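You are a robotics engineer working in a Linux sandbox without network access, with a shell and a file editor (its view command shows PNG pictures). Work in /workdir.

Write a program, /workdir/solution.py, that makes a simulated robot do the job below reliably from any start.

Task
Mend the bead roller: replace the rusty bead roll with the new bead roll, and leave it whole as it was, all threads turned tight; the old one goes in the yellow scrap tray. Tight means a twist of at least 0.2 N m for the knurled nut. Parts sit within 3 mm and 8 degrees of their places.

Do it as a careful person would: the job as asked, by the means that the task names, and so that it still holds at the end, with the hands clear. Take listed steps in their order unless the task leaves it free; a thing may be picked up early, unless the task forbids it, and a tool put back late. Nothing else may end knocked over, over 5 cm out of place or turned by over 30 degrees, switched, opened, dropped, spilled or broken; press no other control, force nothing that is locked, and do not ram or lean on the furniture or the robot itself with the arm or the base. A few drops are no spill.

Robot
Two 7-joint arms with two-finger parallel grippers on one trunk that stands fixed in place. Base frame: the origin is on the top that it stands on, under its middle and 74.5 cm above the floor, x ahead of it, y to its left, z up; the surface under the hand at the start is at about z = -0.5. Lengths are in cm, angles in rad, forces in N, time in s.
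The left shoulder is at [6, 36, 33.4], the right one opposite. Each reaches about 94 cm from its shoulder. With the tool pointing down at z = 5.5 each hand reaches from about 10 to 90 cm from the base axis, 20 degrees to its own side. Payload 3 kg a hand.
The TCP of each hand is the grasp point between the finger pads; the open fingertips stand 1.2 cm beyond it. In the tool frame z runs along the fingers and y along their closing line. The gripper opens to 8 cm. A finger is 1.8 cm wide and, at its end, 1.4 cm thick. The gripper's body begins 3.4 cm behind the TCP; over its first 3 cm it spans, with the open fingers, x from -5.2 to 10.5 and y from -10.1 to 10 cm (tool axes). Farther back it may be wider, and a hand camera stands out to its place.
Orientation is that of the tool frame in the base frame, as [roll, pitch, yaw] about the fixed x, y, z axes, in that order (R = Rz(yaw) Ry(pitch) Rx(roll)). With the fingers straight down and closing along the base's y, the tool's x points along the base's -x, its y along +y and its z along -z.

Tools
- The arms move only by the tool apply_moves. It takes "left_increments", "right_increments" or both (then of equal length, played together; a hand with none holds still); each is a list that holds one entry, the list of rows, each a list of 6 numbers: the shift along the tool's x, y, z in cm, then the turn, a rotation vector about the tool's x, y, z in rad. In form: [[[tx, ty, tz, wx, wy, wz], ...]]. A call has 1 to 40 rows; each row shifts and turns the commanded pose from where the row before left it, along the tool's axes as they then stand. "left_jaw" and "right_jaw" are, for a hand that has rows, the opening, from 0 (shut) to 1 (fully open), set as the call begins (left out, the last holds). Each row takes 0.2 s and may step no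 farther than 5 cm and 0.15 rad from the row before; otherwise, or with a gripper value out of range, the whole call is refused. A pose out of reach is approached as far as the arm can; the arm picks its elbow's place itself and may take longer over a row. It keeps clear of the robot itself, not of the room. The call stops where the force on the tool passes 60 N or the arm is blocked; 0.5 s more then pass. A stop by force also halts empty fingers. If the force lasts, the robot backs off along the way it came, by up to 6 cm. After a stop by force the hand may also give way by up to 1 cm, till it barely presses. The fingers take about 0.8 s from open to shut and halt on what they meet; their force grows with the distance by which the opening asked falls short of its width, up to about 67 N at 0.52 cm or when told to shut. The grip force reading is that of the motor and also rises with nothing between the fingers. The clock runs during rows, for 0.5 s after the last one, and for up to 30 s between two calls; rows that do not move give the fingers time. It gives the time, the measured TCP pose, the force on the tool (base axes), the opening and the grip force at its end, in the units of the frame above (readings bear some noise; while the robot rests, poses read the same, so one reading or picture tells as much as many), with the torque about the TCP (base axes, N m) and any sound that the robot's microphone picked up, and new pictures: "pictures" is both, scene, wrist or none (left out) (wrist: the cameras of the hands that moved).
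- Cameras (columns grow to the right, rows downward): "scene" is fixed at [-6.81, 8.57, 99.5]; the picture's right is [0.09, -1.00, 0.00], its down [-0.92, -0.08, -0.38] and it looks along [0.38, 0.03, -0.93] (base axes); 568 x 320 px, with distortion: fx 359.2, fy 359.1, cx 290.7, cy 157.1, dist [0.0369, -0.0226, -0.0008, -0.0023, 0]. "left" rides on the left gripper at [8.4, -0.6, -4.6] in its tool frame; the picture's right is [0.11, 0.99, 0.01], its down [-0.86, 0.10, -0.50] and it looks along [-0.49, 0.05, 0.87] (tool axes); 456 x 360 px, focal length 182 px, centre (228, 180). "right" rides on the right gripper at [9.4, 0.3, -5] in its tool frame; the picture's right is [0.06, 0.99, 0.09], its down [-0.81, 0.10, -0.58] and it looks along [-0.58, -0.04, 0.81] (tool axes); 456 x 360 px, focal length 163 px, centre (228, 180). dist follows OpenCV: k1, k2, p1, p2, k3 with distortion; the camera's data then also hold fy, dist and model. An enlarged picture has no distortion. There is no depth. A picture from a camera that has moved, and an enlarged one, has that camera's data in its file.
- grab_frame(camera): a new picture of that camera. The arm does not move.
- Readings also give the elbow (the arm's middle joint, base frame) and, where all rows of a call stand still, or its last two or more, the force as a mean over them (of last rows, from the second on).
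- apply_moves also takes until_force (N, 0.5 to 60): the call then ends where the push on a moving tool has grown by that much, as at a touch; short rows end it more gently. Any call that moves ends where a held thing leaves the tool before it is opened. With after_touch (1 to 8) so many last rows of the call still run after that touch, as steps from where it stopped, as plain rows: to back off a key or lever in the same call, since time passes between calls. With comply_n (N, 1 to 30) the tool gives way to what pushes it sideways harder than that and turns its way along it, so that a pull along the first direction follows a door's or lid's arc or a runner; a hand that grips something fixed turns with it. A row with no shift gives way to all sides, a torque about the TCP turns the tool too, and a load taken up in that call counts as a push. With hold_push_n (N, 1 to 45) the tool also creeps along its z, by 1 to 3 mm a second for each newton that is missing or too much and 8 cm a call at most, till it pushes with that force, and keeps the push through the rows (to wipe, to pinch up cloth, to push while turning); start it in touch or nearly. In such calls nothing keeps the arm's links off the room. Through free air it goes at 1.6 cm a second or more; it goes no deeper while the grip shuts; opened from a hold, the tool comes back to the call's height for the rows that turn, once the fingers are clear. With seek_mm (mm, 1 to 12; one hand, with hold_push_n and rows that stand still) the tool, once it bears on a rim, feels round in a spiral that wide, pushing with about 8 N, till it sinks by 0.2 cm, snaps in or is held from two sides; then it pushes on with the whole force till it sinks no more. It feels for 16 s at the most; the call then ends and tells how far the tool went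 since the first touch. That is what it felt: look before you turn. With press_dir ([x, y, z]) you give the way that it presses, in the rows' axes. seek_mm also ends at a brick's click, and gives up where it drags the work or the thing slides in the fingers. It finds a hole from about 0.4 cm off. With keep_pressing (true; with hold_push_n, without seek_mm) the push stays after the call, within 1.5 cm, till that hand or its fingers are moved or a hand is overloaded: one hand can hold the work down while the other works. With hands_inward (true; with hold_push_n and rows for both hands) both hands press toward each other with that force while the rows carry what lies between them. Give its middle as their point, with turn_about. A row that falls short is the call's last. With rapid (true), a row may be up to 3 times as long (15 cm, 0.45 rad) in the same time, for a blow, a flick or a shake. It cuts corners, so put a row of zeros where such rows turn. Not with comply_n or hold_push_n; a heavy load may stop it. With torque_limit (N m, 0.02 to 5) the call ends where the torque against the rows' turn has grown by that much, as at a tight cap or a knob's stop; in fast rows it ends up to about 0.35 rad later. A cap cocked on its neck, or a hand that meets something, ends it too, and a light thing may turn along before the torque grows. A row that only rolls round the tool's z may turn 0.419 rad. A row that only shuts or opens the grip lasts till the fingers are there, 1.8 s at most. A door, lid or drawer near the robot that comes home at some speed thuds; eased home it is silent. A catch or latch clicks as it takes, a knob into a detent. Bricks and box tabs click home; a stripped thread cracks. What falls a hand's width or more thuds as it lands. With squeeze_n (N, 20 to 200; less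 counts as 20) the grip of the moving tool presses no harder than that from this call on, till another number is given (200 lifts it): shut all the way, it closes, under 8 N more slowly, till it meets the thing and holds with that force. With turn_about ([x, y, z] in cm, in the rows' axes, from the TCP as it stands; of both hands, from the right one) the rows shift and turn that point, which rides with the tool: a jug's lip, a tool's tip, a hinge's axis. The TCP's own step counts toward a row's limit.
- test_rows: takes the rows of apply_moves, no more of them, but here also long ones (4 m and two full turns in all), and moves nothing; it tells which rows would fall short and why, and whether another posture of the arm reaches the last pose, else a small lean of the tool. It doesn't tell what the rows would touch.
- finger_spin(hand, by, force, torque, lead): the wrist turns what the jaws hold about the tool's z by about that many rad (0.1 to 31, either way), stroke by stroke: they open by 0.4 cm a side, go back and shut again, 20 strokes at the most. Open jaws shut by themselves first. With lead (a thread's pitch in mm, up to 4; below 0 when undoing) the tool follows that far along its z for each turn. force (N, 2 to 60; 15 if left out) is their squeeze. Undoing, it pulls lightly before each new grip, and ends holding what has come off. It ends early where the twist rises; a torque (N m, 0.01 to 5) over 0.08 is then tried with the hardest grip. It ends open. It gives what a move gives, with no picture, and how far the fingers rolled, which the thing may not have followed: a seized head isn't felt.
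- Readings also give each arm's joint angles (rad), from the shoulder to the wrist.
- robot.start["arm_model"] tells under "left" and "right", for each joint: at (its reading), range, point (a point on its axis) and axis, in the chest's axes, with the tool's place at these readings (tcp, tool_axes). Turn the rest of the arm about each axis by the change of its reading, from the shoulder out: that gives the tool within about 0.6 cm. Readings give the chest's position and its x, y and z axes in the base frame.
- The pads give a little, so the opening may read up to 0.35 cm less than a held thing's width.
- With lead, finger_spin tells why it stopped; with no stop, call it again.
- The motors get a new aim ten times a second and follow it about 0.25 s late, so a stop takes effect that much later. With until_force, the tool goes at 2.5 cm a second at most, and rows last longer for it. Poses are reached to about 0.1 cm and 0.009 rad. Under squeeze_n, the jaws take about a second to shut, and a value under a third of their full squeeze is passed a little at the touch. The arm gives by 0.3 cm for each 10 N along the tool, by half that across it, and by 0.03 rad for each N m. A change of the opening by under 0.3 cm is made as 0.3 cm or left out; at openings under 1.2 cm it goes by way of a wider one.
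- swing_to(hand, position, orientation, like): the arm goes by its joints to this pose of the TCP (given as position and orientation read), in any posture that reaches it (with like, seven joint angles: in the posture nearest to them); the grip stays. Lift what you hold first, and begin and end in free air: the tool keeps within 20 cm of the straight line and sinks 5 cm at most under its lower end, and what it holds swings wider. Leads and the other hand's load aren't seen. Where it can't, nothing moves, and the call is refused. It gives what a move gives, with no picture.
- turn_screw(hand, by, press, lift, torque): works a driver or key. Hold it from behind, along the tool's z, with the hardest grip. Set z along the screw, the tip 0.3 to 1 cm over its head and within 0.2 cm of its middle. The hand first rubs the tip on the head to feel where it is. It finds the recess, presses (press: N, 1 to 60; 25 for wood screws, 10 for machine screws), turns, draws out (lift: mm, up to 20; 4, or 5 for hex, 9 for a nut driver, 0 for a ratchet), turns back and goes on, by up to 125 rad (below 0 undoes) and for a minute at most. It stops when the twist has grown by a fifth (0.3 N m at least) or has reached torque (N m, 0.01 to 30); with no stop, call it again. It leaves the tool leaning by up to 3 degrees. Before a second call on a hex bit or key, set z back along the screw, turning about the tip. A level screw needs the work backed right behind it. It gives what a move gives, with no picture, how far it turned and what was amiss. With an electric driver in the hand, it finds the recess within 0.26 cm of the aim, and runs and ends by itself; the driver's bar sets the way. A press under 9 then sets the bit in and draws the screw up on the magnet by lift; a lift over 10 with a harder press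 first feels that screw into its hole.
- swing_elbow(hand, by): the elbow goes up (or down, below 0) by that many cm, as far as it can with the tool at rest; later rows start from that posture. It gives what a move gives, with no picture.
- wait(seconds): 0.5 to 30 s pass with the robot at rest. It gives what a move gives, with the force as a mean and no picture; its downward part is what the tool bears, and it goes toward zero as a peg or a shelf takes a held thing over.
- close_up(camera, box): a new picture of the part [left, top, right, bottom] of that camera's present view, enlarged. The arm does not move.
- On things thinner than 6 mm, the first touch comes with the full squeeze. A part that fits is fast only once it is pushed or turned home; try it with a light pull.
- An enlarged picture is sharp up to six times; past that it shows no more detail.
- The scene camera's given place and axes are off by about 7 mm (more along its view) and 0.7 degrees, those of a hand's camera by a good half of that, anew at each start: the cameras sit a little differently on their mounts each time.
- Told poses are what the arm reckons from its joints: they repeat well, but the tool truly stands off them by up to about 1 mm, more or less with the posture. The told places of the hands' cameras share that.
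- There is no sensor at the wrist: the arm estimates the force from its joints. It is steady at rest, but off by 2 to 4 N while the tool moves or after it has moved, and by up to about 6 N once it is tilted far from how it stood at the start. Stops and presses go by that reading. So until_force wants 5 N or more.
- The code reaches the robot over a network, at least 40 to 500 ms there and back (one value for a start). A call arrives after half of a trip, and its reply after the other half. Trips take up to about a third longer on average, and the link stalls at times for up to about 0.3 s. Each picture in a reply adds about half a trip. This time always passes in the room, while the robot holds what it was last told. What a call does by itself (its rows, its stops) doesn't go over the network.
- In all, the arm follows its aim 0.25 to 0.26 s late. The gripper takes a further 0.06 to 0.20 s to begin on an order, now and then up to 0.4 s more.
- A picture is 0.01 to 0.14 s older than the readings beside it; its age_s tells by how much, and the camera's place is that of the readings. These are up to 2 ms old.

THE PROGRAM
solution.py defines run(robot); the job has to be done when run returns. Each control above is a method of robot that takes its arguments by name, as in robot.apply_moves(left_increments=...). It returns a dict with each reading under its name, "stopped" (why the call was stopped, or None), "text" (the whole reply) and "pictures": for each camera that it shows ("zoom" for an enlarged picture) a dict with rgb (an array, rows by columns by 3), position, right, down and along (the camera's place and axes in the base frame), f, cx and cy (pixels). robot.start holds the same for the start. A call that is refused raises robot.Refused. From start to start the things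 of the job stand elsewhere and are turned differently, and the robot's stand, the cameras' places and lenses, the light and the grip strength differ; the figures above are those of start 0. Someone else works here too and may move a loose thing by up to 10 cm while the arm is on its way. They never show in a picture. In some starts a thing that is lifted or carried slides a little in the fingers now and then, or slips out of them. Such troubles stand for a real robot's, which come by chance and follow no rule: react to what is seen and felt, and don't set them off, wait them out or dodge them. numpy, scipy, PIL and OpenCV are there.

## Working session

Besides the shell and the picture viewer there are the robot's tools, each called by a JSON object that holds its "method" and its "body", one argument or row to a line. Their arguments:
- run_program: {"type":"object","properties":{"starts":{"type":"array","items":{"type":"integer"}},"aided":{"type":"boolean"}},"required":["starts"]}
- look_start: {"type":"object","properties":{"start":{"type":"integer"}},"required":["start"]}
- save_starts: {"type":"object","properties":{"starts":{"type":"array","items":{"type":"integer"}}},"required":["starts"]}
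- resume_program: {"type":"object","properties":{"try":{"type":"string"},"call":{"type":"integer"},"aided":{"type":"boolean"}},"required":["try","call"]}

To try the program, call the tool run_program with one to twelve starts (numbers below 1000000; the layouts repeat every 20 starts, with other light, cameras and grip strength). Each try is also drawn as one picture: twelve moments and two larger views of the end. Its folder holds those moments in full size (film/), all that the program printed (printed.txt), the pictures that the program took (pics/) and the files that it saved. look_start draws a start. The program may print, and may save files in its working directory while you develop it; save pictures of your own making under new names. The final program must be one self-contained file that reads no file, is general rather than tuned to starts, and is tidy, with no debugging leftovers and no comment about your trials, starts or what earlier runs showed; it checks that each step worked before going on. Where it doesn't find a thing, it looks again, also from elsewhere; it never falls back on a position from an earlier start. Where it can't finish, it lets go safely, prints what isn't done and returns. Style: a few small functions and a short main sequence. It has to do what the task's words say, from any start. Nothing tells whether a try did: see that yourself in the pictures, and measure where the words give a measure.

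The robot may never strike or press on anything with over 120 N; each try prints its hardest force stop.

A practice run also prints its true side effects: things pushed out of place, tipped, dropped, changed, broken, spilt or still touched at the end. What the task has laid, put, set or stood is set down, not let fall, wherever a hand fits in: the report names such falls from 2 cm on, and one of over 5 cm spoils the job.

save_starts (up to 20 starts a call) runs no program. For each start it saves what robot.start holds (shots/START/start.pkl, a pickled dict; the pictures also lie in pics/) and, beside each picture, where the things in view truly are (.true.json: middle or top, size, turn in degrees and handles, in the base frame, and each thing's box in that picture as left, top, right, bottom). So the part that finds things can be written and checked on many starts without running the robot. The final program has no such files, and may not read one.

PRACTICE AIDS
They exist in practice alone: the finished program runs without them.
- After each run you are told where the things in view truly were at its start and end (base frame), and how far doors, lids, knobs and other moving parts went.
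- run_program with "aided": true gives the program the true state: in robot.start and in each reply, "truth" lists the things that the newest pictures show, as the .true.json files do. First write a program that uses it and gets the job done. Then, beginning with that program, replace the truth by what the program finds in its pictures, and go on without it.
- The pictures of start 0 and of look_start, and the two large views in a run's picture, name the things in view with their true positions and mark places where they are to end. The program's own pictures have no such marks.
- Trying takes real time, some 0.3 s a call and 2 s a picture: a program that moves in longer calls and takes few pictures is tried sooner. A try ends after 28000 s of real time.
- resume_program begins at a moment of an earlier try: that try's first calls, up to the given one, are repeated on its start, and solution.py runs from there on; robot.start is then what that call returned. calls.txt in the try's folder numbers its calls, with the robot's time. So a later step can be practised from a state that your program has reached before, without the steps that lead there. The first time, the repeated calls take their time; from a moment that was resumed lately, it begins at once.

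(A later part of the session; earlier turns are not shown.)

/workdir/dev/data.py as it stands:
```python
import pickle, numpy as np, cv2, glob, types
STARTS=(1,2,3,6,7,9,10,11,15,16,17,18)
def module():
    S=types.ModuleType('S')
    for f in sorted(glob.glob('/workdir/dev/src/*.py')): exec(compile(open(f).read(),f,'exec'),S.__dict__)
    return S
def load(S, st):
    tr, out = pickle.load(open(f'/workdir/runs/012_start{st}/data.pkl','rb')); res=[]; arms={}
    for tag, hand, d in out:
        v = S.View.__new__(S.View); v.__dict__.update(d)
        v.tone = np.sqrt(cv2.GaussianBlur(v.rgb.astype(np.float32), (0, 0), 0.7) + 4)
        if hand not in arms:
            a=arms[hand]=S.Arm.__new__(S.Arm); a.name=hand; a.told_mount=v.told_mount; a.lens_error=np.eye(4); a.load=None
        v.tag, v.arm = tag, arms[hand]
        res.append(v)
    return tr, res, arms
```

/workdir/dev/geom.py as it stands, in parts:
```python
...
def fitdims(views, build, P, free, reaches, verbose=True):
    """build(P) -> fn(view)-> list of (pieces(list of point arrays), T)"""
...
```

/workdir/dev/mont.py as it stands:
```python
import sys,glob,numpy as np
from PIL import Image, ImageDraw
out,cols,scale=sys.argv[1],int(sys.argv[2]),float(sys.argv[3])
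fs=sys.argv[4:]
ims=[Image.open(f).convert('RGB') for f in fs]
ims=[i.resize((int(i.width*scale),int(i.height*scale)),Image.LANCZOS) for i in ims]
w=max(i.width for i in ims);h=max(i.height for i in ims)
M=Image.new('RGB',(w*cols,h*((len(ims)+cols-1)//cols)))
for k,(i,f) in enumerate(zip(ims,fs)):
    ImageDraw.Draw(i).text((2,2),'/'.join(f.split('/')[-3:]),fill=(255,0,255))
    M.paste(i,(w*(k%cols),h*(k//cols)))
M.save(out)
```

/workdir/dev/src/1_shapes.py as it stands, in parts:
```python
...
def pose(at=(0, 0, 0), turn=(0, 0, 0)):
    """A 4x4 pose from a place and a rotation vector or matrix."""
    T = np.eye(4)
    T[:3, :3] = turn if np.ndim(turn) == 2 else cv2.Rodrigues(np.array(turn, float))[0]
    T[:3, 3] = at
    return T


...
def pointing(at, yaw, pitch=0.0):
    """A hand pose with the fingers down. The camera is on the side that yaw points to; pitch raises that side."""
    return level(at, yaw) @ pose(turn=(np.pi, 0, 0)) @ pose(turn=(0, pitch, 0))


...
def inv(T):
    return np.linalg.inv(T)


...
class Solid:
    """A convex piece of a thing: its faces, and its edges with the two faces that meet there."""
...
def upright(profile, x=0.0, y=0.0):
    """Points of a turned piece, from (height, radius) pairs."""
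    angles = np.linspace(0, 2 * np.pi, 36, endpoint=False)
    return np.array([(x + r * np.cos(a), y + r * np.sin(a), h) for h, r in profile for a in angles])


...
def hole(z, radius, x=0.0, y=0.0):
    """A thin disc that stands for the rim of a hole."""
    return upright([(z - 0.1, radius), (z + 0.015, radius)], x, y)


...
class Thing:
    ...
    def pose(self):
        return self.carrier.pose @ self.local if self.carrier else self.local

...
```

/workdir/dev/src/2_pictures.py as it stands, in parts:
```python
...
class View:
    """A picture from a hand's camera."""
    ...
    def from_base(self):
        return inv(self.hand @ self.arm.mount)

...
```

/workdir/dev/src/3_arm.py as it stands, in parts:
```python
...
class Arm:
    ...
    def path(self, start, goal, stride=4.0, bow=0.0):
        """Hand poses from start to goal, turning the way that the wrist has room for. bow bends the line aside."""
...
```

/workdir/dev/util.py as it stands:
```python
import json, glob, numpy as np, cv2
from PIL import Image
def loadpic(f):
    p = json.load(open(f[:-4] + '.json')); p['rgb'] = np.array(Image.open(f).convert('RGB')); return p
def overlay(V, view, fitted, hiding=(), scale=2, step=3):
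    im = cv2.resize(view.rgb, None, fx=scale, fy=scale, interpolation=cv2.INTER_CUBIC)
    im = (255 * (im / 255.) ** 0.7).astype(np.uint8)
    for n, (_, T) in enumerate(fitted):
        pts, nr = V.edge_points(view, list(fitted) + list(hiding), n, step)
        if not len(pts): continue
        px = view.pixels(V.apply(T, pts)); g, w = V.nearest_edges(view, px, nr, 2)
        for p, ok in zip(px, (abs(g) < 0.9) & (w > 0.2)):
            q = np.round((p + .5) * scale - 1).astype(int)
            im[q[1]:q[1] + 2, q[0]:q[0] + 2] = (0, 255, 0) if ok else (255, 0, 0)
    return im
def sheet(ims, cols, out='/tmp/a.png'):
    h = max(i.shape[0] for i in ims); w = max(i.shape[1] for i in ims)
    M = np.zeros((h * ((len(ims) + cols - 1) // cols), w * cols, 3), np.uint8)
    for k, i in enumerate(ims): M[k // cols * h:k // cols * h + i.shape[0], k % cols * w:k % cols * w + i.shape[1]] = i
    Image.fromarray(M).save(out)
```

{"method": "run_program", "body": {
  "starts": [0],
  "aided": true
}}

```text
start 0: the program ran to its end; ended at 149 s after 78 calls; force stops 0; side effects: br nut0 is still touched; picture: runs/013_start0/film.png
truly, at the start (base frame, cm): bead roller frame middle [28.7, 10.1, 5.0], turned -125.0 degrees; new bead roll middle [27.6, 41.7, 2.5], turned 37.0 degrees; bridge bar middle [28.7, 10.1, 9.2], turned -125.0 degrees; bearing keeper middle [31.6, 14.1, 7.6], turned -125.0 degrees; knurled nut middle [33.3, 16.6, 10.4], turned -103.0 degrees; knurled nut middle [24.2, 3.6, 10.4], turned -163.0 degrees; rusty bead roll middle [28.7, 10.1, 5.7], turned -125.0 degrees; yellow scrap tray top [23.7, -13.0, -0.1], turned -87.0 degrees; bead roller leaflet middle [52.5, 5.5, 12.8], turned -91.0 degrees; roll rest middle [26.8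, 41.9, 1.3], turned -88.0 degrees
truly, at the end (base frame, cm): bead roller frame middle [28.6, 10.0, 5.0], turned -125.0 degrees; new bead roll middle [27.6, 41.7, 2.5], turned 37.0 degrees; bridge bar middle [28.6, 10.0, 9.2], turned -125.0 degrees; bearing keeper middle [25.8, 5.9, 7.6], turned -125.0 degrees; knurled nut middle [41.4, -32.0, 32.0], turned 39.0 degrees; knurled nut middle [24.1, 3.5, 10.4], turned -163.0 degrees; rusty bead roll middle [28.6, 10.0, 5.7], turned -125.0 degrees; yellow scrap tray top [23.7, -13.0, -0.1], turned -87.0 degrees; roll rest middle [26.8, 41.9, 1.3], turned -88.0 degrees; shop rag middle [56.0, 88.4, 16.6], its own corners [[51.5, 95.3, 15.8], [58.5, 96.0, 15.8], [68.1, 86.3, 18.4], [51.2, 76.6, 16.0]], 53% lying open; scrap tray middle [23.7, -13.0, 1.1], turned -87.0 degrees; orange t-shirt middle [21.2, 81.5, 3.6], its own corners (two of the hem, then the upper outer ends) [[10.3, 82.2, 0.3], [23.0, 82.6, -0.3], [11.0, 71.7, 0.6], [13.9, 88.7, -0.4]], the middle of its top edge [32.9, 78.8, 0.1], 13% lying open
Trying again: the knurled nut was not where it had been.
Trying again: the knurled nut was not where it had been.
Trying again: the knurled nut was not where it had been.
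Trying again: the knurled nut was not where it had been.
Trying again: the knurled nut was not where it had been.
Giving up: the knurled nut was not where it had been. Not done: lay aside (knurled nut), unscrew (knurled nut), lay aside (knurled nut), lay aside (bridge bar), lay aside (keeper), lay aside (keeper), scrap (rusty roll), fit (new roll), fit (keeper), fit (keeper), fit (bridge bar), start thread (knurled nut), tighten (knurled nut), start thread (knurled nut), tighten (knurled nut).
clock 149 calls 78 pics 29 real 218 cpu 12
```

```bash
cd /workdir; cut -c1-230 runs/013_start0/log.txt
```

```text
   0.0   0  > survey
   0.9   1   . apply_ r 1  [48.26 -5.18 39.39] F [0.  0.  0.1] Mz 0.0 w 8.0 q [ 0.55 -0.11  0.08  2.04  0.01  1.22  0.62]  
   2.0   2   . apply_ l 2  [49.54 27.12 35.08] F [ 0.   0.8 -1.3] Mz -0.28 w 8.0 q [ 0.1  -0.33  0.09  2.37  0.03  1.09  0.17]  
   4.6   3   . apply_ r 8 {'right_jaw': 1.0} [ 41.96 -32.01  33.05] F [ 1.4  0.1 -1.9] Mz -0.16 w 8.0 q [ 0.32 -0.39 -0.2   2.43 -0.04  1.39  0.15]  
   6.7   6   . apply_ l 3 {'left_jaw': 1.0} [38.01 27.99 32.96] F [ 1.4  0.3 -0.6] Mz -0.12 w 8.0 q [ 0.12 -0.48  0.08  2.52  0.09  1.4   0.16]  
  10.0   9   . apply_ l 8 {'left_jaw': 0.38} [38.03 56.08 35.  ] F [ 0.2 -1.4 -0.6] Mz -0.21 w 3.0 q [-0.15 -0.39 -0.31  2.37 -0.24  1.42 -0.35]  
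  14.1  12   . apply_ r 9 {'right_jaw': 0.38} [36.25  1.97 32.95] F [-0.1 -2.8 -1.1] Mz -0.23 w 3.0 q [ 0.6  -0.06  0.22  2.12  0.24  1.3   0.73]  
  14.1  14   m001 bead roller OK - sc [0.82 0.75] d [-0.12 -0.04 -0.57] [0.0, 0.0, 0.009] ERR [ 0.   -0.14 -0.17] yaw -0 tilt 0/0 0.1s
  14.1  14   m002 scrap tray OK - sc [0.76 1.  ] d [-0.29 -0.29 -0.63] [0.0, 0.0, -0.033] ERR [ 0.41 -0.09 -0.18] yaw -0 tilt 0/0 0.1s
  14.1  14   m003 roll rest OK - sc [0.91 0.71] d [ 0.11 -0.23 -0.46] [0.0, 0.0, -0.008] ERR [-0.01 -0.13 -0.04] yaw 0 tilt 0/0 0.1s
  14.1  14   m004 leaflet OK - sc [0.63 0.95] d [ 0.2  -0.53 -0.27] [0.0, 0.0, 0.014] ERR [ 0.29 -0.16  0.32] yaw 0 tilt 0/0 0.1s
  14.1  14   > size_up
  23.2  15    . apply_ r 16 {'right_jaw': 0.62} [26.04 17.61 17.41] F [1.1 0.1 0.1] Mz -0.15 w 5.0 q [ 0.86  0.31  0.36  2.13 -0.15  0.74 -0.59]  
  28.0  17    . apply_ r 14 {'right_jaw': 0.62} [28.56  9.99 17.32] F [-0.4 -0.3 -1.2] Mz -0.11 w 5.0 q [ 0.98  0.14  0.14  2.35 -0.04  0.65  1.25]  
  32.1  19    . apply_ r 14 {'right_jaw': 0.62} [28.73  9.98 17.46] F [ 0.9 -0.7  0.1] Mz -0.05 w 5.0 q [ 0.78  0.15  0.33  2.34 -0.07  0.66 -0.74]  
  36.2  21    . apply_ r 14 {'right_jaw': 0.62} [28.7  10.04 17.49] F [ 1.5 -0.2  1.3] Mz 0.09 w 5.0 q [ 0.67  0.15  0.45  2.35 -0.11  0.65 -2.71]  
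  36.2  23    m005 bead roller OK - sc [0.82 0.79] d [0.04 0.13 0.14] [0.0, 0.0, 0.003] ERR [ 0.04 -0.01 -0.06] yaw 0 tilt 0/0 0.4s
  36.2  23    = size_up 0.978
  36.2  23   m006 new roll OK - sc [0.59 1.  ] d [-0.08 -0.09 -0.04] [-0.0, 0.002, -0.034] ERR [-0.09 -0.19 -0.08] yaw -0 tilt 12/0 0.1s
  36.2  23  > unscrew knurled nut
  36.2  23   > reach_for knurled nut
  36.2  23    grip right [33.21 16.5  11.11] in part [0.  0.  1.6] lean 0.00 twist -0.92 strain 0.00 clear 0.55 0.1s
  47.6  24    . apply_ r 27 {'right_jaw': 0.5} [33.27 16.49 18.11] F [ 0.7 -0.8  1.3] Mz -0.02 w 4.0 q [ 0.78  0.34  0.33  2.05 -0.15  0.78  0.24]  
  47.6  25    m007 bead roller OK - sc [0.94 1.  ] d [ 0.03  0.   -0.02] [0.0, 0.0, 0.001] ERR [ 0.06 -0.01 -0.11] yaw 0 tilt 0/0 0.1s
  47.6  26    m008 knurled nut OK bead  sc [0.76 0.91] d [0.04 0.01 0.22] [0.0, -0.001, -0.007] ERR [-0.04 -0.06  0.  ] yaw -22 tilt 0/0 0.0s
  49.6  27    . apply_ r 1  [33.26 16.54 14.31] F [-0.1 -0.4  1.2] Mz -0.14 w 4.0 q [ 0.79  0.41  0.3   2.06 -0.19  0.7   0.27]  
  49.6  28    m009 bead roller OK - sc [0.93 1.  ] d [ 0.   -0.01 -0.01] [0.0, 0.0, -0.001] ERR [ 0.06 -0.02 -0.11] yaw 0 tilt 0/0 0.1s
  49.6  29    m010 knurled nut OK bead  sc [0.81 0.91] d [-0.06  0.03  0.06] [0.0, -0.001, -0.001] ERR [-0.09 -0.11  0.05] yaw -22 tilt 0/0 0.1s
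  52.5  30    . apply_ r 6 {'until_force': 8} [33.17 16.42 11.34] F [ 0.7 -1.4  2. ] Mz 0.04 w 4.0 q [ 0.84  0.46  0.26  2.07 -0.2   0.63  0.27]  
  55.7  31   . apply_ r 10 {'squeeze_n': 60, 'right_jaw': 0.0} [33.1  16.59 11.4 ] F [ 0.1  3.1 -0.6] Mz 0.0 w 2.85 q [ 0.21  0.71  0.92  2.02 -0.79  0.81 -3.12]  
  59.7  32   . apply_ r 13 {'right_jaw': 0.5} [33.2  16.48 11.49] F [ 1.2 -2.3 -0.2] Mz -0.08 w 4.05 q [ 0.98  0.45  0.12  2.07 -0.08  0.62  1.16]  
  63.2  33   . apply_ r 10 {'squeeze_n': 30, 'right_jaw': 0.0} [33.03 16.37 11.49] F [-3.3 -3.5  0. ] Mz -0.03 w 2.77 q [ 0.34  0.61  0.78  2.04 -0.64  0.75 -2.25]  
  66.6  34   . apply_ r 10 {'right_jaw': 0.5} [33.21 16.49 11.57] F [ 0.7 -0.2 -0.9] Mz -0.03 w 4.08 q [ 0.98  0.45  0.12  2.07 -0.08  0.63  1.17]  
  70.0  35   . apply_ r 10 {'squeeze_n': 30, 'right_jaw': 0.0} [33.04 16.41 11.6 ] F [-3.9 -2.8 -2. ] Mz -0.1 w 2.77 q [ 0.34  0.61  0.78  2.04 -0.63  0.75 -2.26]  
  73.3  36   . apply_ r 10 {'right_jaw': 0.5} [33.24 16.43 11.61] F [ 1.8 -0.3 -1.1] Mz -0.06 w 4.08 q [ 0.98  0.44  0.12  2.07 -0.09  0.63  1.17]  
  76.9  37   . apply_ r 10 {'squeeze_n': 30, 'right_jaw': 0.0} [33.04 16.4  11.68] F [-1.9 -2.7 -1.3] Mz -0.07 w 2.77 q [ 0.34  0.61  0.78  2.04 -0.63  0.75 -2.27]  
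  80.5  38   . apply_ r 11 {'right_jaw': 0.5} [33.18 16.41 11.7 ] F [-0.2 -1.5 -1.1] Mz -0.03 w 4.08 q [ 0.97  0.44  0.12  2.07 -0.08  0.63  1.17]  
  84.1  39   . apply_ r 10 {'squeeze_n': 30, 'right_jaw': 0.0} [33.04 16.4  11.77] F [-4.3 -3.7 -0.9] Mz -0.04 w 2.77 q [ 0.34  0.6   0.78  2.04 -0.62  0.75 -2.26]  
  87.5  40   . apply_ r 10 {'right_jaw': 0.5} [33.16 16.44 11.8 ] F [ 1.3 -0.2 -1.6] Mz -0.1 w 4.08 q [ 0.97  0.44  0.12  2.07 -0.08  0.63  1.17]  
  91.0  41   . apply_ r 10 {'squeeze_n': 30, 'right_jaw': 0.0} [33.07 16.43 11.89] F [-1.6  0.2  0.1] Mz -0.07 w 2.77 q [ 0.34  0.6   0.78  2.04 -0.62  0.75 -2.26]  
  91.0  41   > holds_fast right
  92.0  42    . apply_ r 1  [33.07 16.43 11.89] F [-1.4  2.2 -7.2] Mz -0.05 w 2.77 q [ 0.34  0.6   0.78  2.04 -0.62  0.75 -2.26]  
  92.9  43    . apply_ r 1  [33.07 16.43 11.89] F [-2.5 -0.6  0. ] Mz -0.06 w 2.77 q [ 0.34  0.6   0.78  2.04 -0.62  0.75 -2.26]  
  92.9  43    = holds_fast 1
  95.9  44   . apply_ r 10 {'right_jaw': 0.5} [33.22 16.43 11.91] F [ 0.  -0.1  1. ] Mz -0.04 w 4.08 q [ 0.97  0.44  0.12  2.07 -0.08  0.64  1.16]  
  99.5  45   . apply_ r 10 {'squeeze_n': 30, 'right_jaw': 0.0} [33.08 16.41 11.96] F [-1.9 -0.7 -1.2] Mz -0.12 w 2.77 q [ 0.34  0.6   0.78  2.04 -0.62  0.75 -2.27]  
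  99.5  45   > holds_fast right
 100.5  46    . apply_ r 1  [33.08 16.41 11.96] F [-1.6  1.7 -6.4] Mz -0.1 w 2.77 q [ 0.34  0.6   0.78  2.04 -0.62  0.75 -2.26]  
 101.4  47    . apply_ r 1  [33.08 16.41 11.96] F [-2.6 -0.3 -1.2] Mz -0.11 w 2.77 q [ 0.34  0.6   0.78  2.04 -0.62  0.75 -2.26]  
 101.4  47    = holds_fast 1
 104.4  48   . apply_ r 10 {'right_jaw': 0.5} [33.2  16.43 11.95] F [ 0.8 -0.8  0.1] Mz -0.03 w 4.08 q [ 0.97  0.44  0.12  2.07 -0.08  0.64  1.16]  
 107.8  49   . apply_ r 10 {'squeeze_n': 30, 'right_jaw': 0.0} [33.06 16.41 12.06] F [-1.3 -3.1 -0.6] Mz -0.01 w 2.77 q [ 0.34  0.6   0.78  2.04 -0.62  0.75 -2.27]  
 107.8  49   > holds_fast right
 108.7  50    . apply_ r 1  [33.06 16.41 12.06] F [-0.9 -0.6 -7.7] Mz -0.01 w 2.77 q [ 0.34  0.59  0.78  2.04 -0.61  0.75 -2.27]  
 109.7  51    . apply_ r 1  [33.06 16.41 12.06] F [-2.2 -3.7 -0.5] Mz -0.01 w 2.77 q [ 0.34  0.59  0.78  2.04 -0.61  0.75 -2.27]  
 109.7  51    = holds_fast 1
 113.0  52   . apply_ r 10 {'right_jaw': 0.5} [33.2  16.46 12.1 ] F [-0.4 -0.1 -0.7] Mz -0.08 w 4.08 q [ 0.97  0.44  0.12  2.07 -0.08  0.65  1.16]  
 116.6  53   . apply_ r 10 {'squeeze_n': 30, 'right_jaw': 0.0} [33.06 16.4  12.15] F [-5.5 -2.1 -0.1] Mz 0.05 w 2.77 q [ 0.34  0.59  0.78  2.04 -0.61  0.75 -2.28]  
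 116.6  53   > holds_fast right
 117.6  54    . apply_ r 1  [33.06 16.4  12.15] F [-4.1  0.7 -7.4] Mz 0.05 w 2.77 q [ 0.34  0.59  0.78  2.04 -0.61  0.76 -2.28]  
 118.5  55    . apply_ r 1  [33.06 16.4  12.15] F [-5.5 -2.4  0.3] Mz 0.06 w 2.77 q [ 0.34  0.59  0.78  2.04 -0.61  0.75 -2.28]  
 118.5  55    = holds_fast 1
 122.3  56   . apply_ r 11 {'right_jaw': 0.5} [33.2  16.47 12.21] F [ 1.3 -1.2  1.5] Mz -0.06 w 4.08 q [ 0.97  0.43  0.12  2.07 -0.08  0.64  1.16]  
 125.9  57   . apply_ r 10 {'squeeze_n': 30, 'right_jaw': 0.0} [33.06 16.4  12.2 ] F [-5.2 -1.  -0.9] Mz -0.04 w 2.77 q [ 0.34  0.59  0.78  2.04 -0.61  0.76 -2.28]  
 125.9  57   > holds_fast right
 127.0  58    . apply_ r 1  [33.18 16.5  12.52] F [-1.3 -0.7 -1.9] Mz -0.14 w 2.77 q [ 0.34  0.59  0.78  2.04 -0.6   0.76 -2.27]  
 127.0  58    = holds_fast 0
 127.0  58   > lift right knurled nut
 128.4  59    . apply_ r 3 {'until_force': 15} [33.17 16.48 13.87] F [-1.1 -0.7 -2.3] Mz -0.18 w 2.77 q [ 0.32  0.56  0.8   2.04 -0.58  0.78 -2.29]  
 128.4  59  > lay_aside knurled nut
 128.4  59   > set_down right
 132.8  60    . apply_ r 16  [ 39.01 -30.08   5.05] F [ 3.2 -0.4  0. ] Mz -0.04 w 2.77 q [-0.3   0.18  0.33  2.87 -0.54  0.11 -2.31]  
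 132.8  62    m011 knurled nut NO right sc [0.59 0.  ] d [0. 0. 0.] [0.0, 0.0, 0.0] ERR [-0.1  -0.03  0.14] yaw -37 tilt 0/0 0.1s
 132.8  62    m012 knurled nut NO right sc [0.63 0.  ] d [0. 0. 0.] [0.0, 0.0, 0.0] ERR [-0.1  -0.03  0.14] yaw -37 tilt 0/0 0.1s
 132.8  62    !! TROUBLE the knurled nut was not where it had been
 132.8  62  > lay_aside knurled nut
 132.8  62   > set_down right
 134.8  63    . apply_ r 1  [ 39.02 -30.     5.12] F [ 3.7 -0.5 -0.9] Mz -0.03 w 2.77 q [-0.3   0.18  0.34  2.87 -0.54  0.12 -2.31]  
 134.8  65    m013 knurled nut NO right sc [0.56 0.  ] d [0. 0. 0.] [0.0, 0.0, 0.0] ERR [-0.09 -0.03  0.22] yaw -37 tilt 0/0 0.1s
 134.8  65    m014 knurled nut NO right sc [0.64 0.  ] d [0. 0. 0.] [0.0, 0.0, 0.0] ERR [-0.09 -0.03  0.22] yaw -37 tilt 0/0 0.1s
 134.8  65    !! TROUBLE the knurled nut was not where it had been
 134.8  65  > lay_aside knurled nut
 134.8  65   > set_down right
 136.8  66    . apply_ r 1  [ 39.01 -29.93   5.09] F [ 3.7 -0.5 -0.8] Mz -0.06 w 2.77 q [-0.3   0.18  0.34  2.87 -0.54  0.12 -2.31]  
 136.8  68    m015 knurled nut NO right sc [0.57 0.  ] d [0. 0. 0.] [0.0, 0.0, 0.0] ERR [-0.1  -0.03  0.2 ] yaw -37 tilt 0/0 0.1s
 136.8  68    m016 knurled nut NO right sc [0.63 0.  ] d [0. 0. 0.] [0.0, 0.0, 0.0] ERR [-0.1  -0.03  0.2 ] yaw -37 tilt 0/0 0.1s
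 136.8  68    !! TROUBLE the knurled nut was not where it had been
 136.8  68  > lay_aside knurled nut
 136.8  68   > set_down right
 138.8  69    . apply_ r 1  [ 39.   -30.03   5.2 ] F [ 3.2  0.3 -1.9] Mz -0.03 w 2.77 q [-0.31  0.18  0.35  2.87 -0.53  0.12 -2.33]  
 138.8  71    m017 knurled nut NO right sc [0.56 0.  ] d [0. 0. 0.] [0.0, 0.0, 0.0] ERR [-0.1  -0.03  0.19] yaw -37 tilt 0/0 0.1s
 138.8  71    m018 knurled nut NO right sc [0.65 0.  ] d [0. 0. 0.] [0.0, 0.0, 0.0] ERR [-0.1  -0.03  0.19] yaw -37 tilt 0/0 0.1s
 138.8  71    !! TROUBLE the knurled nut was not where it had been
 138.8  71  > lay_aside knurled nut
 138.8  71   > set_down right
 140.9  72    . apply_ r 1  [ 39.03 -30.04   5.06] F [ 2.1 -0.3 -1.3] Mz -0.04 w 2.77 q [-0.32  0.18  0.36  2.87 -0.52  0.13 -2.33]  
 140.9  74    m019 knurled nut NO right sc [0.57 0.  ] d [0. 0. 0.] [0.0, 0.0, 0.0] ERR [-0.1  -0.01  0.19] yaw -37 tilt 1/0 0.1s
 140.9  74    m020 knurled nut NO right sc [0.57 0.  ] d [0. 0. 0.] [0.0, 0.0, 0.0] ERR [-0.1  -0.01  0.19] yaw -37 tilt 1/0 0.1s
 140.9  74    !! TROUBLE the knurled nut was not where it had been
 140.9  74  > lay_aside knurled nut
 140.9  74   > set_down right
 143.1  75    . apply_ r 1  [ 39.01 -30.     5.17] F [ 2.4  0.6 -1.4] Mz -0.03 w 2.77 q [-0.3   0.18  0.34  2.87 -0.54  0.12 -2.31]  
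 143.1  77    m021 knurled nut NO right sc [0.61 0.  ] d [0. 0. 0.] [0.0, 0.0, 0.0] ERR [-0.08 -0.04  0.13] yaw -37 tilt 0/0 0.1s
 143.1  77    m022 knurled nut NO right sc [0.57 0.  ] d [0. 0. 0.] [0.0, 0.0, 0.0] ERR [-0.08 -0.04  0.13] yaw -37 tilt 0/0 0.1s
 143.1  77    !! TROUBLE the knurled nut was not where it had been
 149.3  78  . apply_ r 22  [ 41.87 -32.04  32.99] F [ 0.8 -1.6 -2.6] Mz -0.2 w 2.77 q [-0.71 -0.52  0.72  2.42  0.3   1.44 -0.2 ]  
```

```bash
cd /workdir && python3 dev/mont.py /tmp/a.png 3 1.3 runs/013_start0/m0{07,08,09,10,11,06}.jpg
```

```text
(no output)
```

View /tmp/a.png

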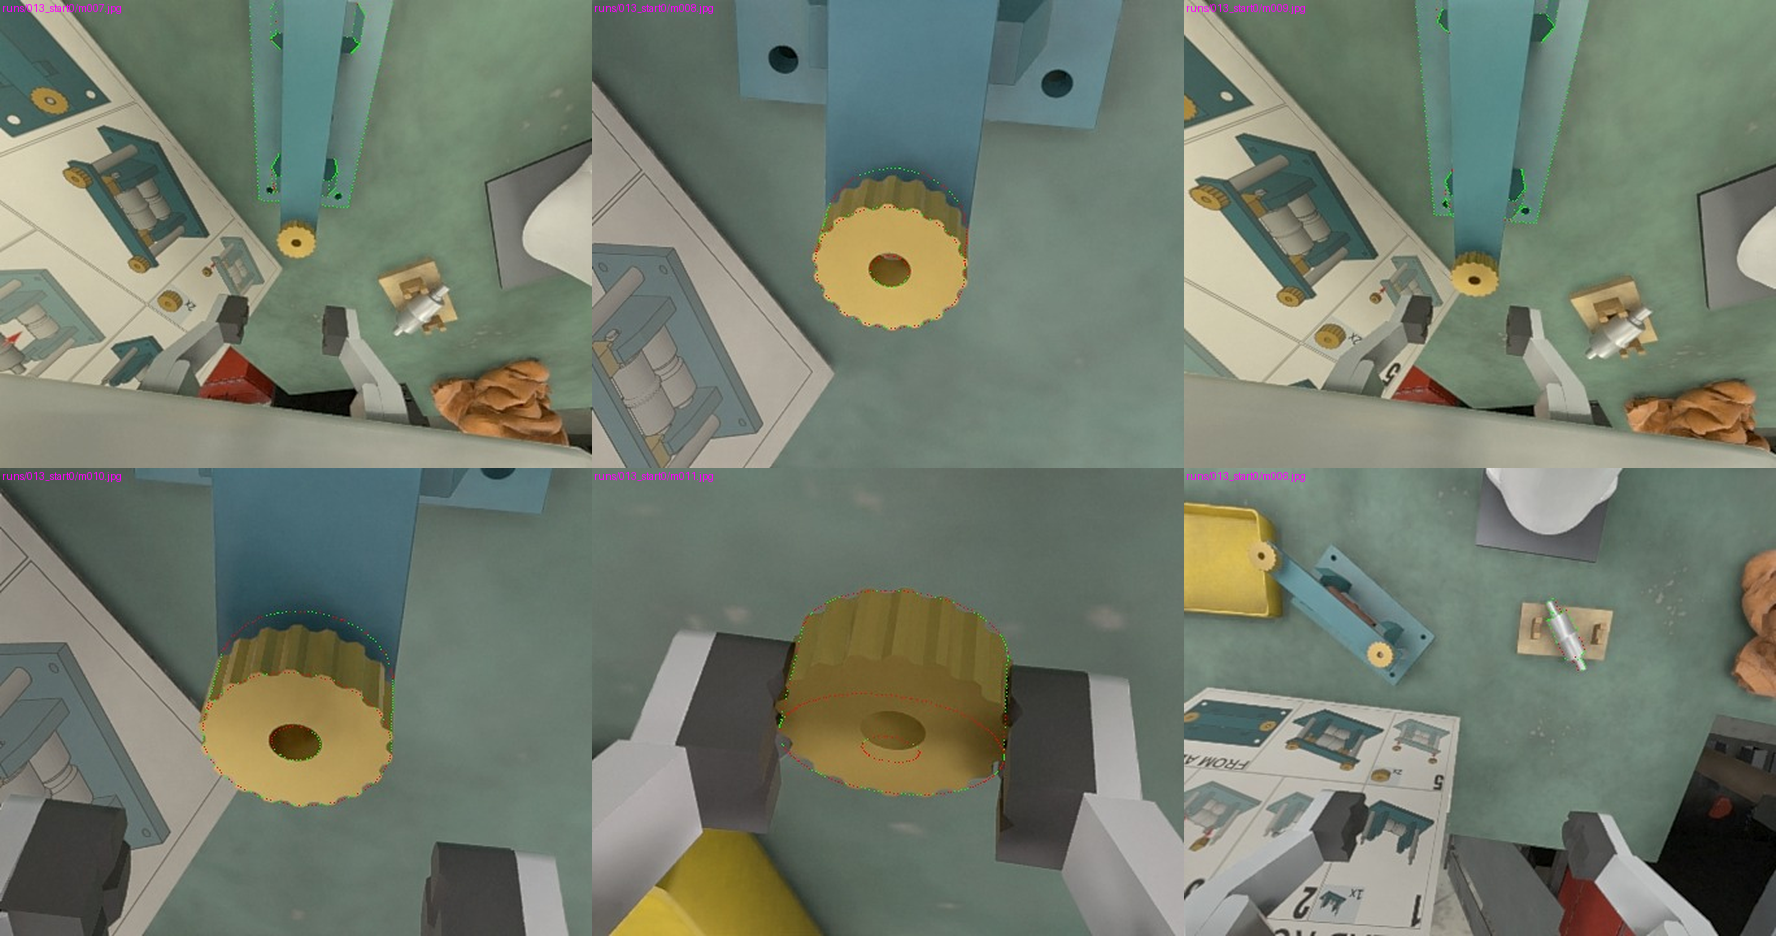

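```bash
cd /workdir && cat dev/geom.py && ls runs/013_start0/pics | grep png | tr '\n' ' ' && ls runs/00[2-4]_start0/pics runs/007_start0/pics | grep png | tr '\n' ' '
```

```text
# offline: fit shape dimensions + poses
import sys; sys.path.insert(0,'/workdir/dev')
import v_core as V
from v_core import *
from util import *
def fitdims(views, build, P, free, reaches, verbose=True):
    """build(P) -> fn(view)-> list of (pieces(list of point arrays), T)"""
    P=dict(P); cache={}
    for reach in reaches:
        sc=build(P); ds=[build({**P,k:P[k]+1e-4}) for k in free]
        Js,gs,ws,ss=[],[],[],[]
        for v in views:
            th=sc(v); dth=[d(v) for d in ds]
            def S(p):
                key=p.tobytes()
                if key not in cache: cache[key]=Solid(p)
                return cache[key]
            flat_=[([S(p)],T) for ps,T in th for p in ps]
            dflat=[[apply(T,p) for ps,T in t for p in ps] for t in dth]
            for n,(sol,T) in enumerate(flat_):
                pts,nr=edge_points(v,flat_,n,4)
                if not len(pts): continue
                s=sol[0]
                t=(np.einsum('pek,ek->pe',pts[:,None]-s.starts,s.spans)/norm(s.spans)**2).clip(0,1)
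                e=norm(s.starts+t[...,None]*s.spans-pts[:,None]).argmin(1); t=t[np.arange(len(e)),e][:,None]
                ia=norm(s.starts[e][:,None]-s.points).argmin(1); ib=norm((s.starts+s.spans)[e][:,None]-s.points).argmin(1)
                px=v.pixels(apply(T,pts)); width=max(1.5,reach*v.f/norm(apply(T,pts)).mean())
                g,w=nearest_edges(v,px,nr,width)
                Js.append(np.array([np.sum((v.pixels(d[n][ia]*(1-t)+d[n][ib]*t)-px)*nr,1)*1e4 for d in dflat]).T); gs.append(g); ws.append(w); ss.append(np.full(len(g),width/3))
        J,g,w0,s=(np.concatenate(a) for a in (Js,gs,ws,ss)); st=np.zeros(len(free))
        for _ in range(10):
            w=w0/(s**2+(g-J@st)**2); H=(J.T*w)@J+np.eye(len(free))*30; st=np.linalg.solve(H,(J.T*w)@g)
        for k,d in zip(free,st): P[k]+=d
        if verbose: print(reach,len(g),'med',np.median(abs(g[w0>.5])).round(2),'inl',np.mean((abs(g)<1)&(w0>.2)).round(2))
    print({k:round(float(P[k]),3) for k in free})
    return P
000_left.png 000_right.png 000_scene.png 004_right.png 005_zoom.png 008_left.png 009_zoom.png 011_left.png 013_zoom.png 015_right.png 016_zoom.png 019_zoom.png 021_zoom.png 024_zoom.png 027_zoom.png 028_right.png 031_right.png 032_zoom.png 034_right.png 035_zoom.png 078_right.png 079_zoom.png 081_right.png 082_zoom.png 084_right.png 085_zoom.png 087_right.png 088_zoom.png 091_right.png 092_zoom.png 094_right.png 095_zoom.png 000_left.png 000_right.png 000_scene.png 002_left.png 003_zoom.png 004_zoom.png 006_zoom.png 007_zoom.png 008_zoom.png 009_zoom.png 011_left.png 012_zoom.png 016_left.png 018_zoom.png 021_left.png 023_zoom.png 026_left.png 028_zoom.png 031_left.png 032_zoom.png 000_left.png 000_right.png 000_scene.png 007_right.png 008_zoom.png 011_right.png 012_zoom.png 015_right.png 016_zoom.png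 019_right.png 020_zoom.png 023_right.png 024_zoom.png 026_right.png 027_zoom.png 025_zoom.png 028_right.png 029_zoom.png 031_right.png 032_zoom.png 039_right.png 040_zoom.png 048_right.png 049_zoom.png 052_right.png 053_zoom.png 056_right.png 057_zoom.png 059_right.png 060_zoom.png 066_right.png 067_zoom.png 070_right.png 071_zoom.png 073_right.png 074_zoom.png 077_right.png 078_zoom.png 080_right.png 081_zoom.png 083_right.png 084_zoom.png 087_zoom.png 098_right.png 099_right.png 100_zoom.png 103_right.png 105_right.png 107_right.png 114_right.png 121_right.png 127_right.png 133_right.png 140_right.png 146_right.png 153_right.png 159_right.png 162_right.png 
```

```bash
cd /workdir && python3 dev/mont.py /tmp/a.png 5 0.7 $(ls runs/00[2-4]_start0/pics/*zoom.png runs/007_start0/pics/*zoom.png | head -25)
```

```text
(no output)
```

View /tmp/a.png

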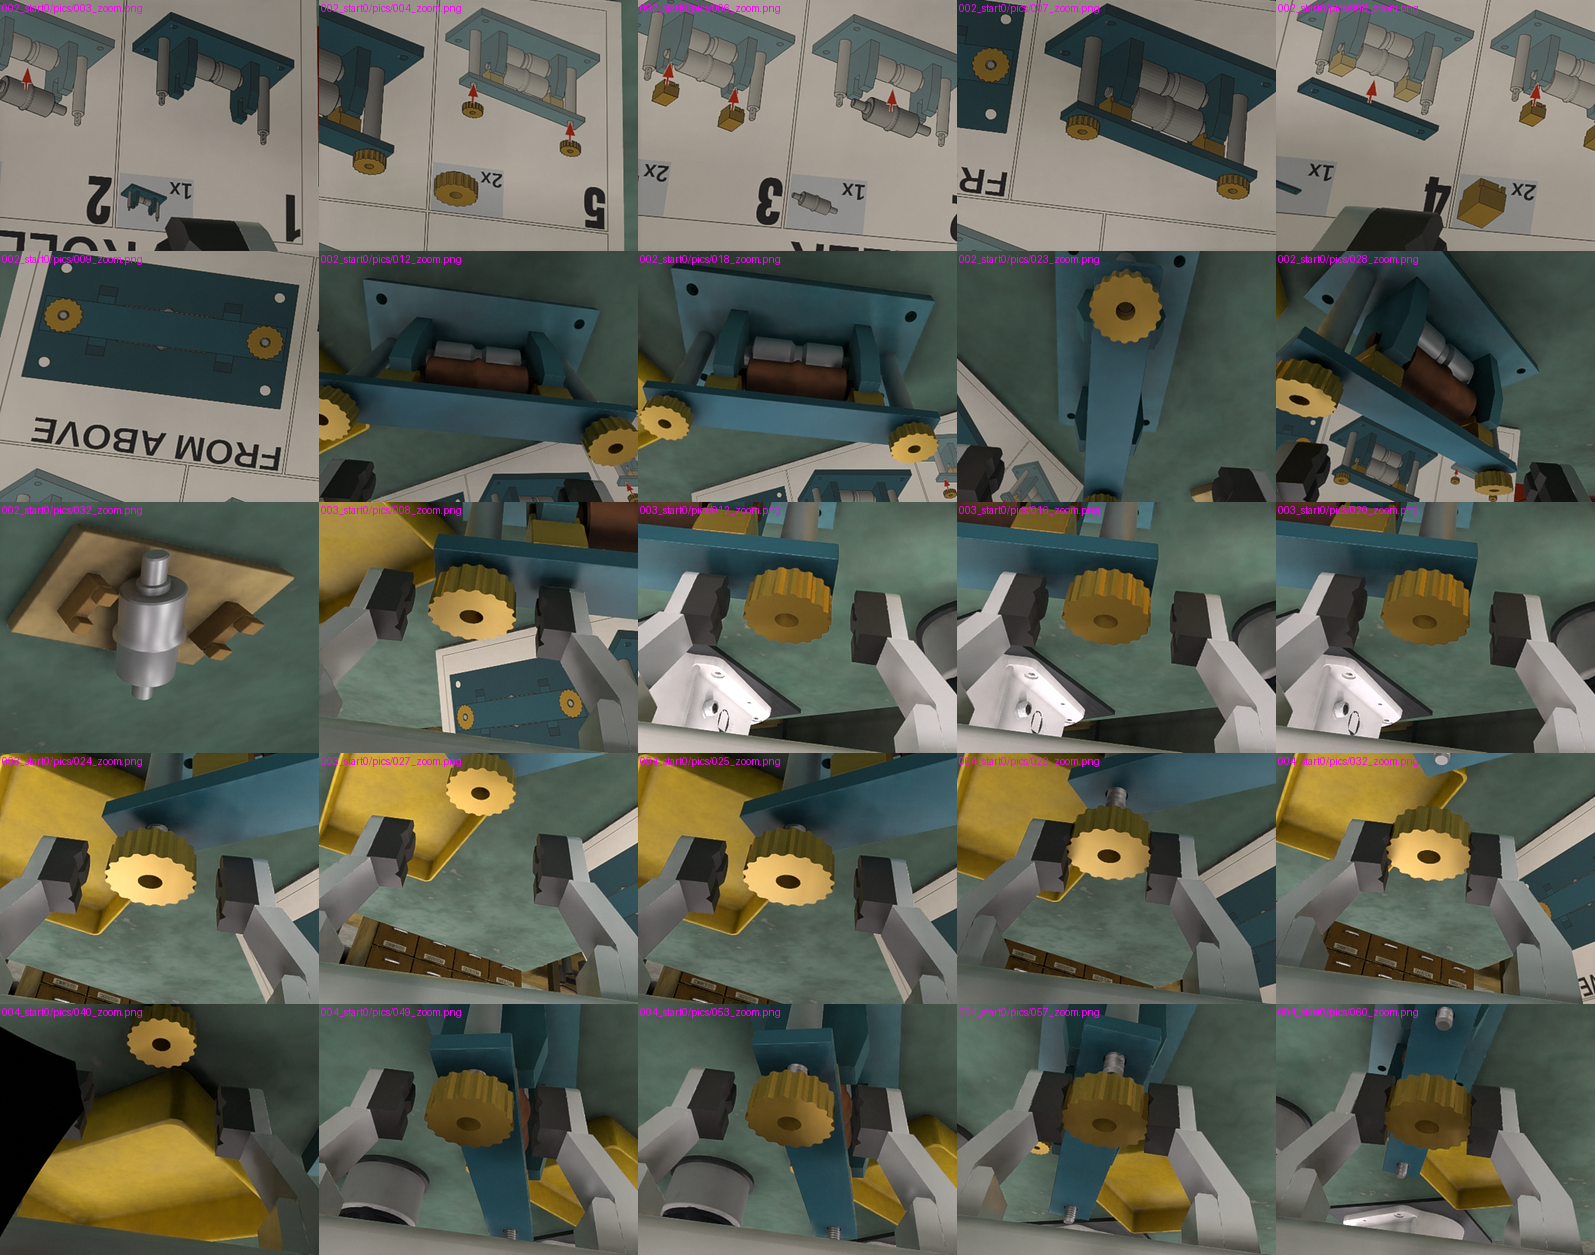

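```bash
cd /workdir && cat > dev/replay.py <<'EOF'
"""offline: rebuild scene + views from a run folder"""
import sys; sys.path.insert(0,'/workdir/dev')
import data, pickle, glob, time, json, numpy as np
from util import *
S=data.module(); globals().update({k:v for k,v in S.__dict__.items() if k[0]!='_'})
np.set_printoptions(precision=3,suppress=True,linewidth=200)
def state(run,n=None):
    fs=sorted(glob.glob(f'/workdir/runs/{run}/state*.pkl'))
    return pickle.load(open(fs[-1] if n is None else f'/workdir/runs/{run}/state{n:03d}.pkl','rb'))
def arms_of(st):
    out=[]
    for name,(mount,told,*_) in zip(('right','left'),st['arms']):
        a=Arm.__new__(Arm); a.name=name; a.mount=mount; a.told_mounts=list(told); a.load=None; a.side=1 if name=='left' else -1
        a.shoulder=np.array([6,36*a.side,33.4]); a.opening=4; out.append(a)
    return out
def view_of(run,pic,arm,opening=4):
    p=loadpic(f'/workdir/runs/{run}/pics/{pic}.png'); arm.opening=opening
    told=pose(p['position'],np.column_stack([p[k] for k in ('right','down','along')]))
    arm.pose=told@inv(np.mean(arm.told_mounts,axis=0)); return View(p,arm)
EOF
cat > /tmp/t7.py <<'EOF'
import sys; sys.path.insert(0,'/workdir/dev')
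import geom
from replay import *
st=state('013_start0',23); R,L=arms_of(st); s=.98
F=st['things'][0][3]
vs=[view_of('013_start0',p,R) for p in ('019_zoom','021_zoom','024_zoom','027_zoom','032_zoom','035_zoom')]
def build(P):
    nut=[upright([(P['z0'],P['r']),(P['z1'],P['r'])])*s, hole(P['z1'],P['h'])*s]
    return lambda v:[(nut,v.from_base@F@pose((x*s+P['x%d'%k],P['y%d'%k],10.2*s+k*P['dz']))) for k,x in enumerate((8,-8))]
P=dict(z0=.45,z1=1.6,r=1.45,h=.4,x0=0,y0=0,x1=0,y1=0,dz=0)
P=geom.fitdims(vs,build,P,list(P),(.3,.25,.2,.2,.2))
ims=[overlay(S,v,[([Solid(p) for p in ps],T) for ps,T in build(P)(v)],[],1) for v in vs]
v=view_of('013_start0','079_zoom',R,2.77)
def build2(P):
    nut=[upright([(P['z0'],P['r']),(1.4,P['r'])])*s, hole(1.4,P['h'])*s]
    return lambda v:[(nut,inv(R.mount)@inv(pointing((P['x'],P['y'],P['z']),0)))]
P=dict(z0=.3,r=P['r'],h=.4,x=0,y=0,z=1.7)
P=geom.fitdims([v],build2,P,['z0','h','x','y','z'],(.3,.25,.2,.2,.2))
ims.append(overlay(S,v,[([Solid(p) for p in ps],T) for ps,T in build2(P)(v)],[],1))
sheet(ims,4)
EOF
python3 /tmp/t7.py
```

```text
0.3 911 med 0.89 inl 0.56
0.25 907 med 0.68 inl 0.62
0.2 905 med 0.65 inl 0.64
0.2 900 med 0.67 inl 0.63
0.2 896 med 0.64 inl 0.64
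{'z0': 0.572, 'z1': 1.56, 'r': 1.468, 'h': 0.389, 'x0': 0.026, 'y0': -0.009, 'x1': -0.004, 'y1': -0.005, 'dz': -0.024}
0.3 253 med 7.24 inl 0.08
0.25 234 med 1.89 inl 0.26
0.2 249 med 1.73 inl 0.31
0.2 250 med 1.64 inl 0.39
0.2 250 med 1.57 inl 0.4
{'z0': 0.396, 'h': 0.415, 'x': -0.082, 'y': -0.01, 'z': 1.906}
```

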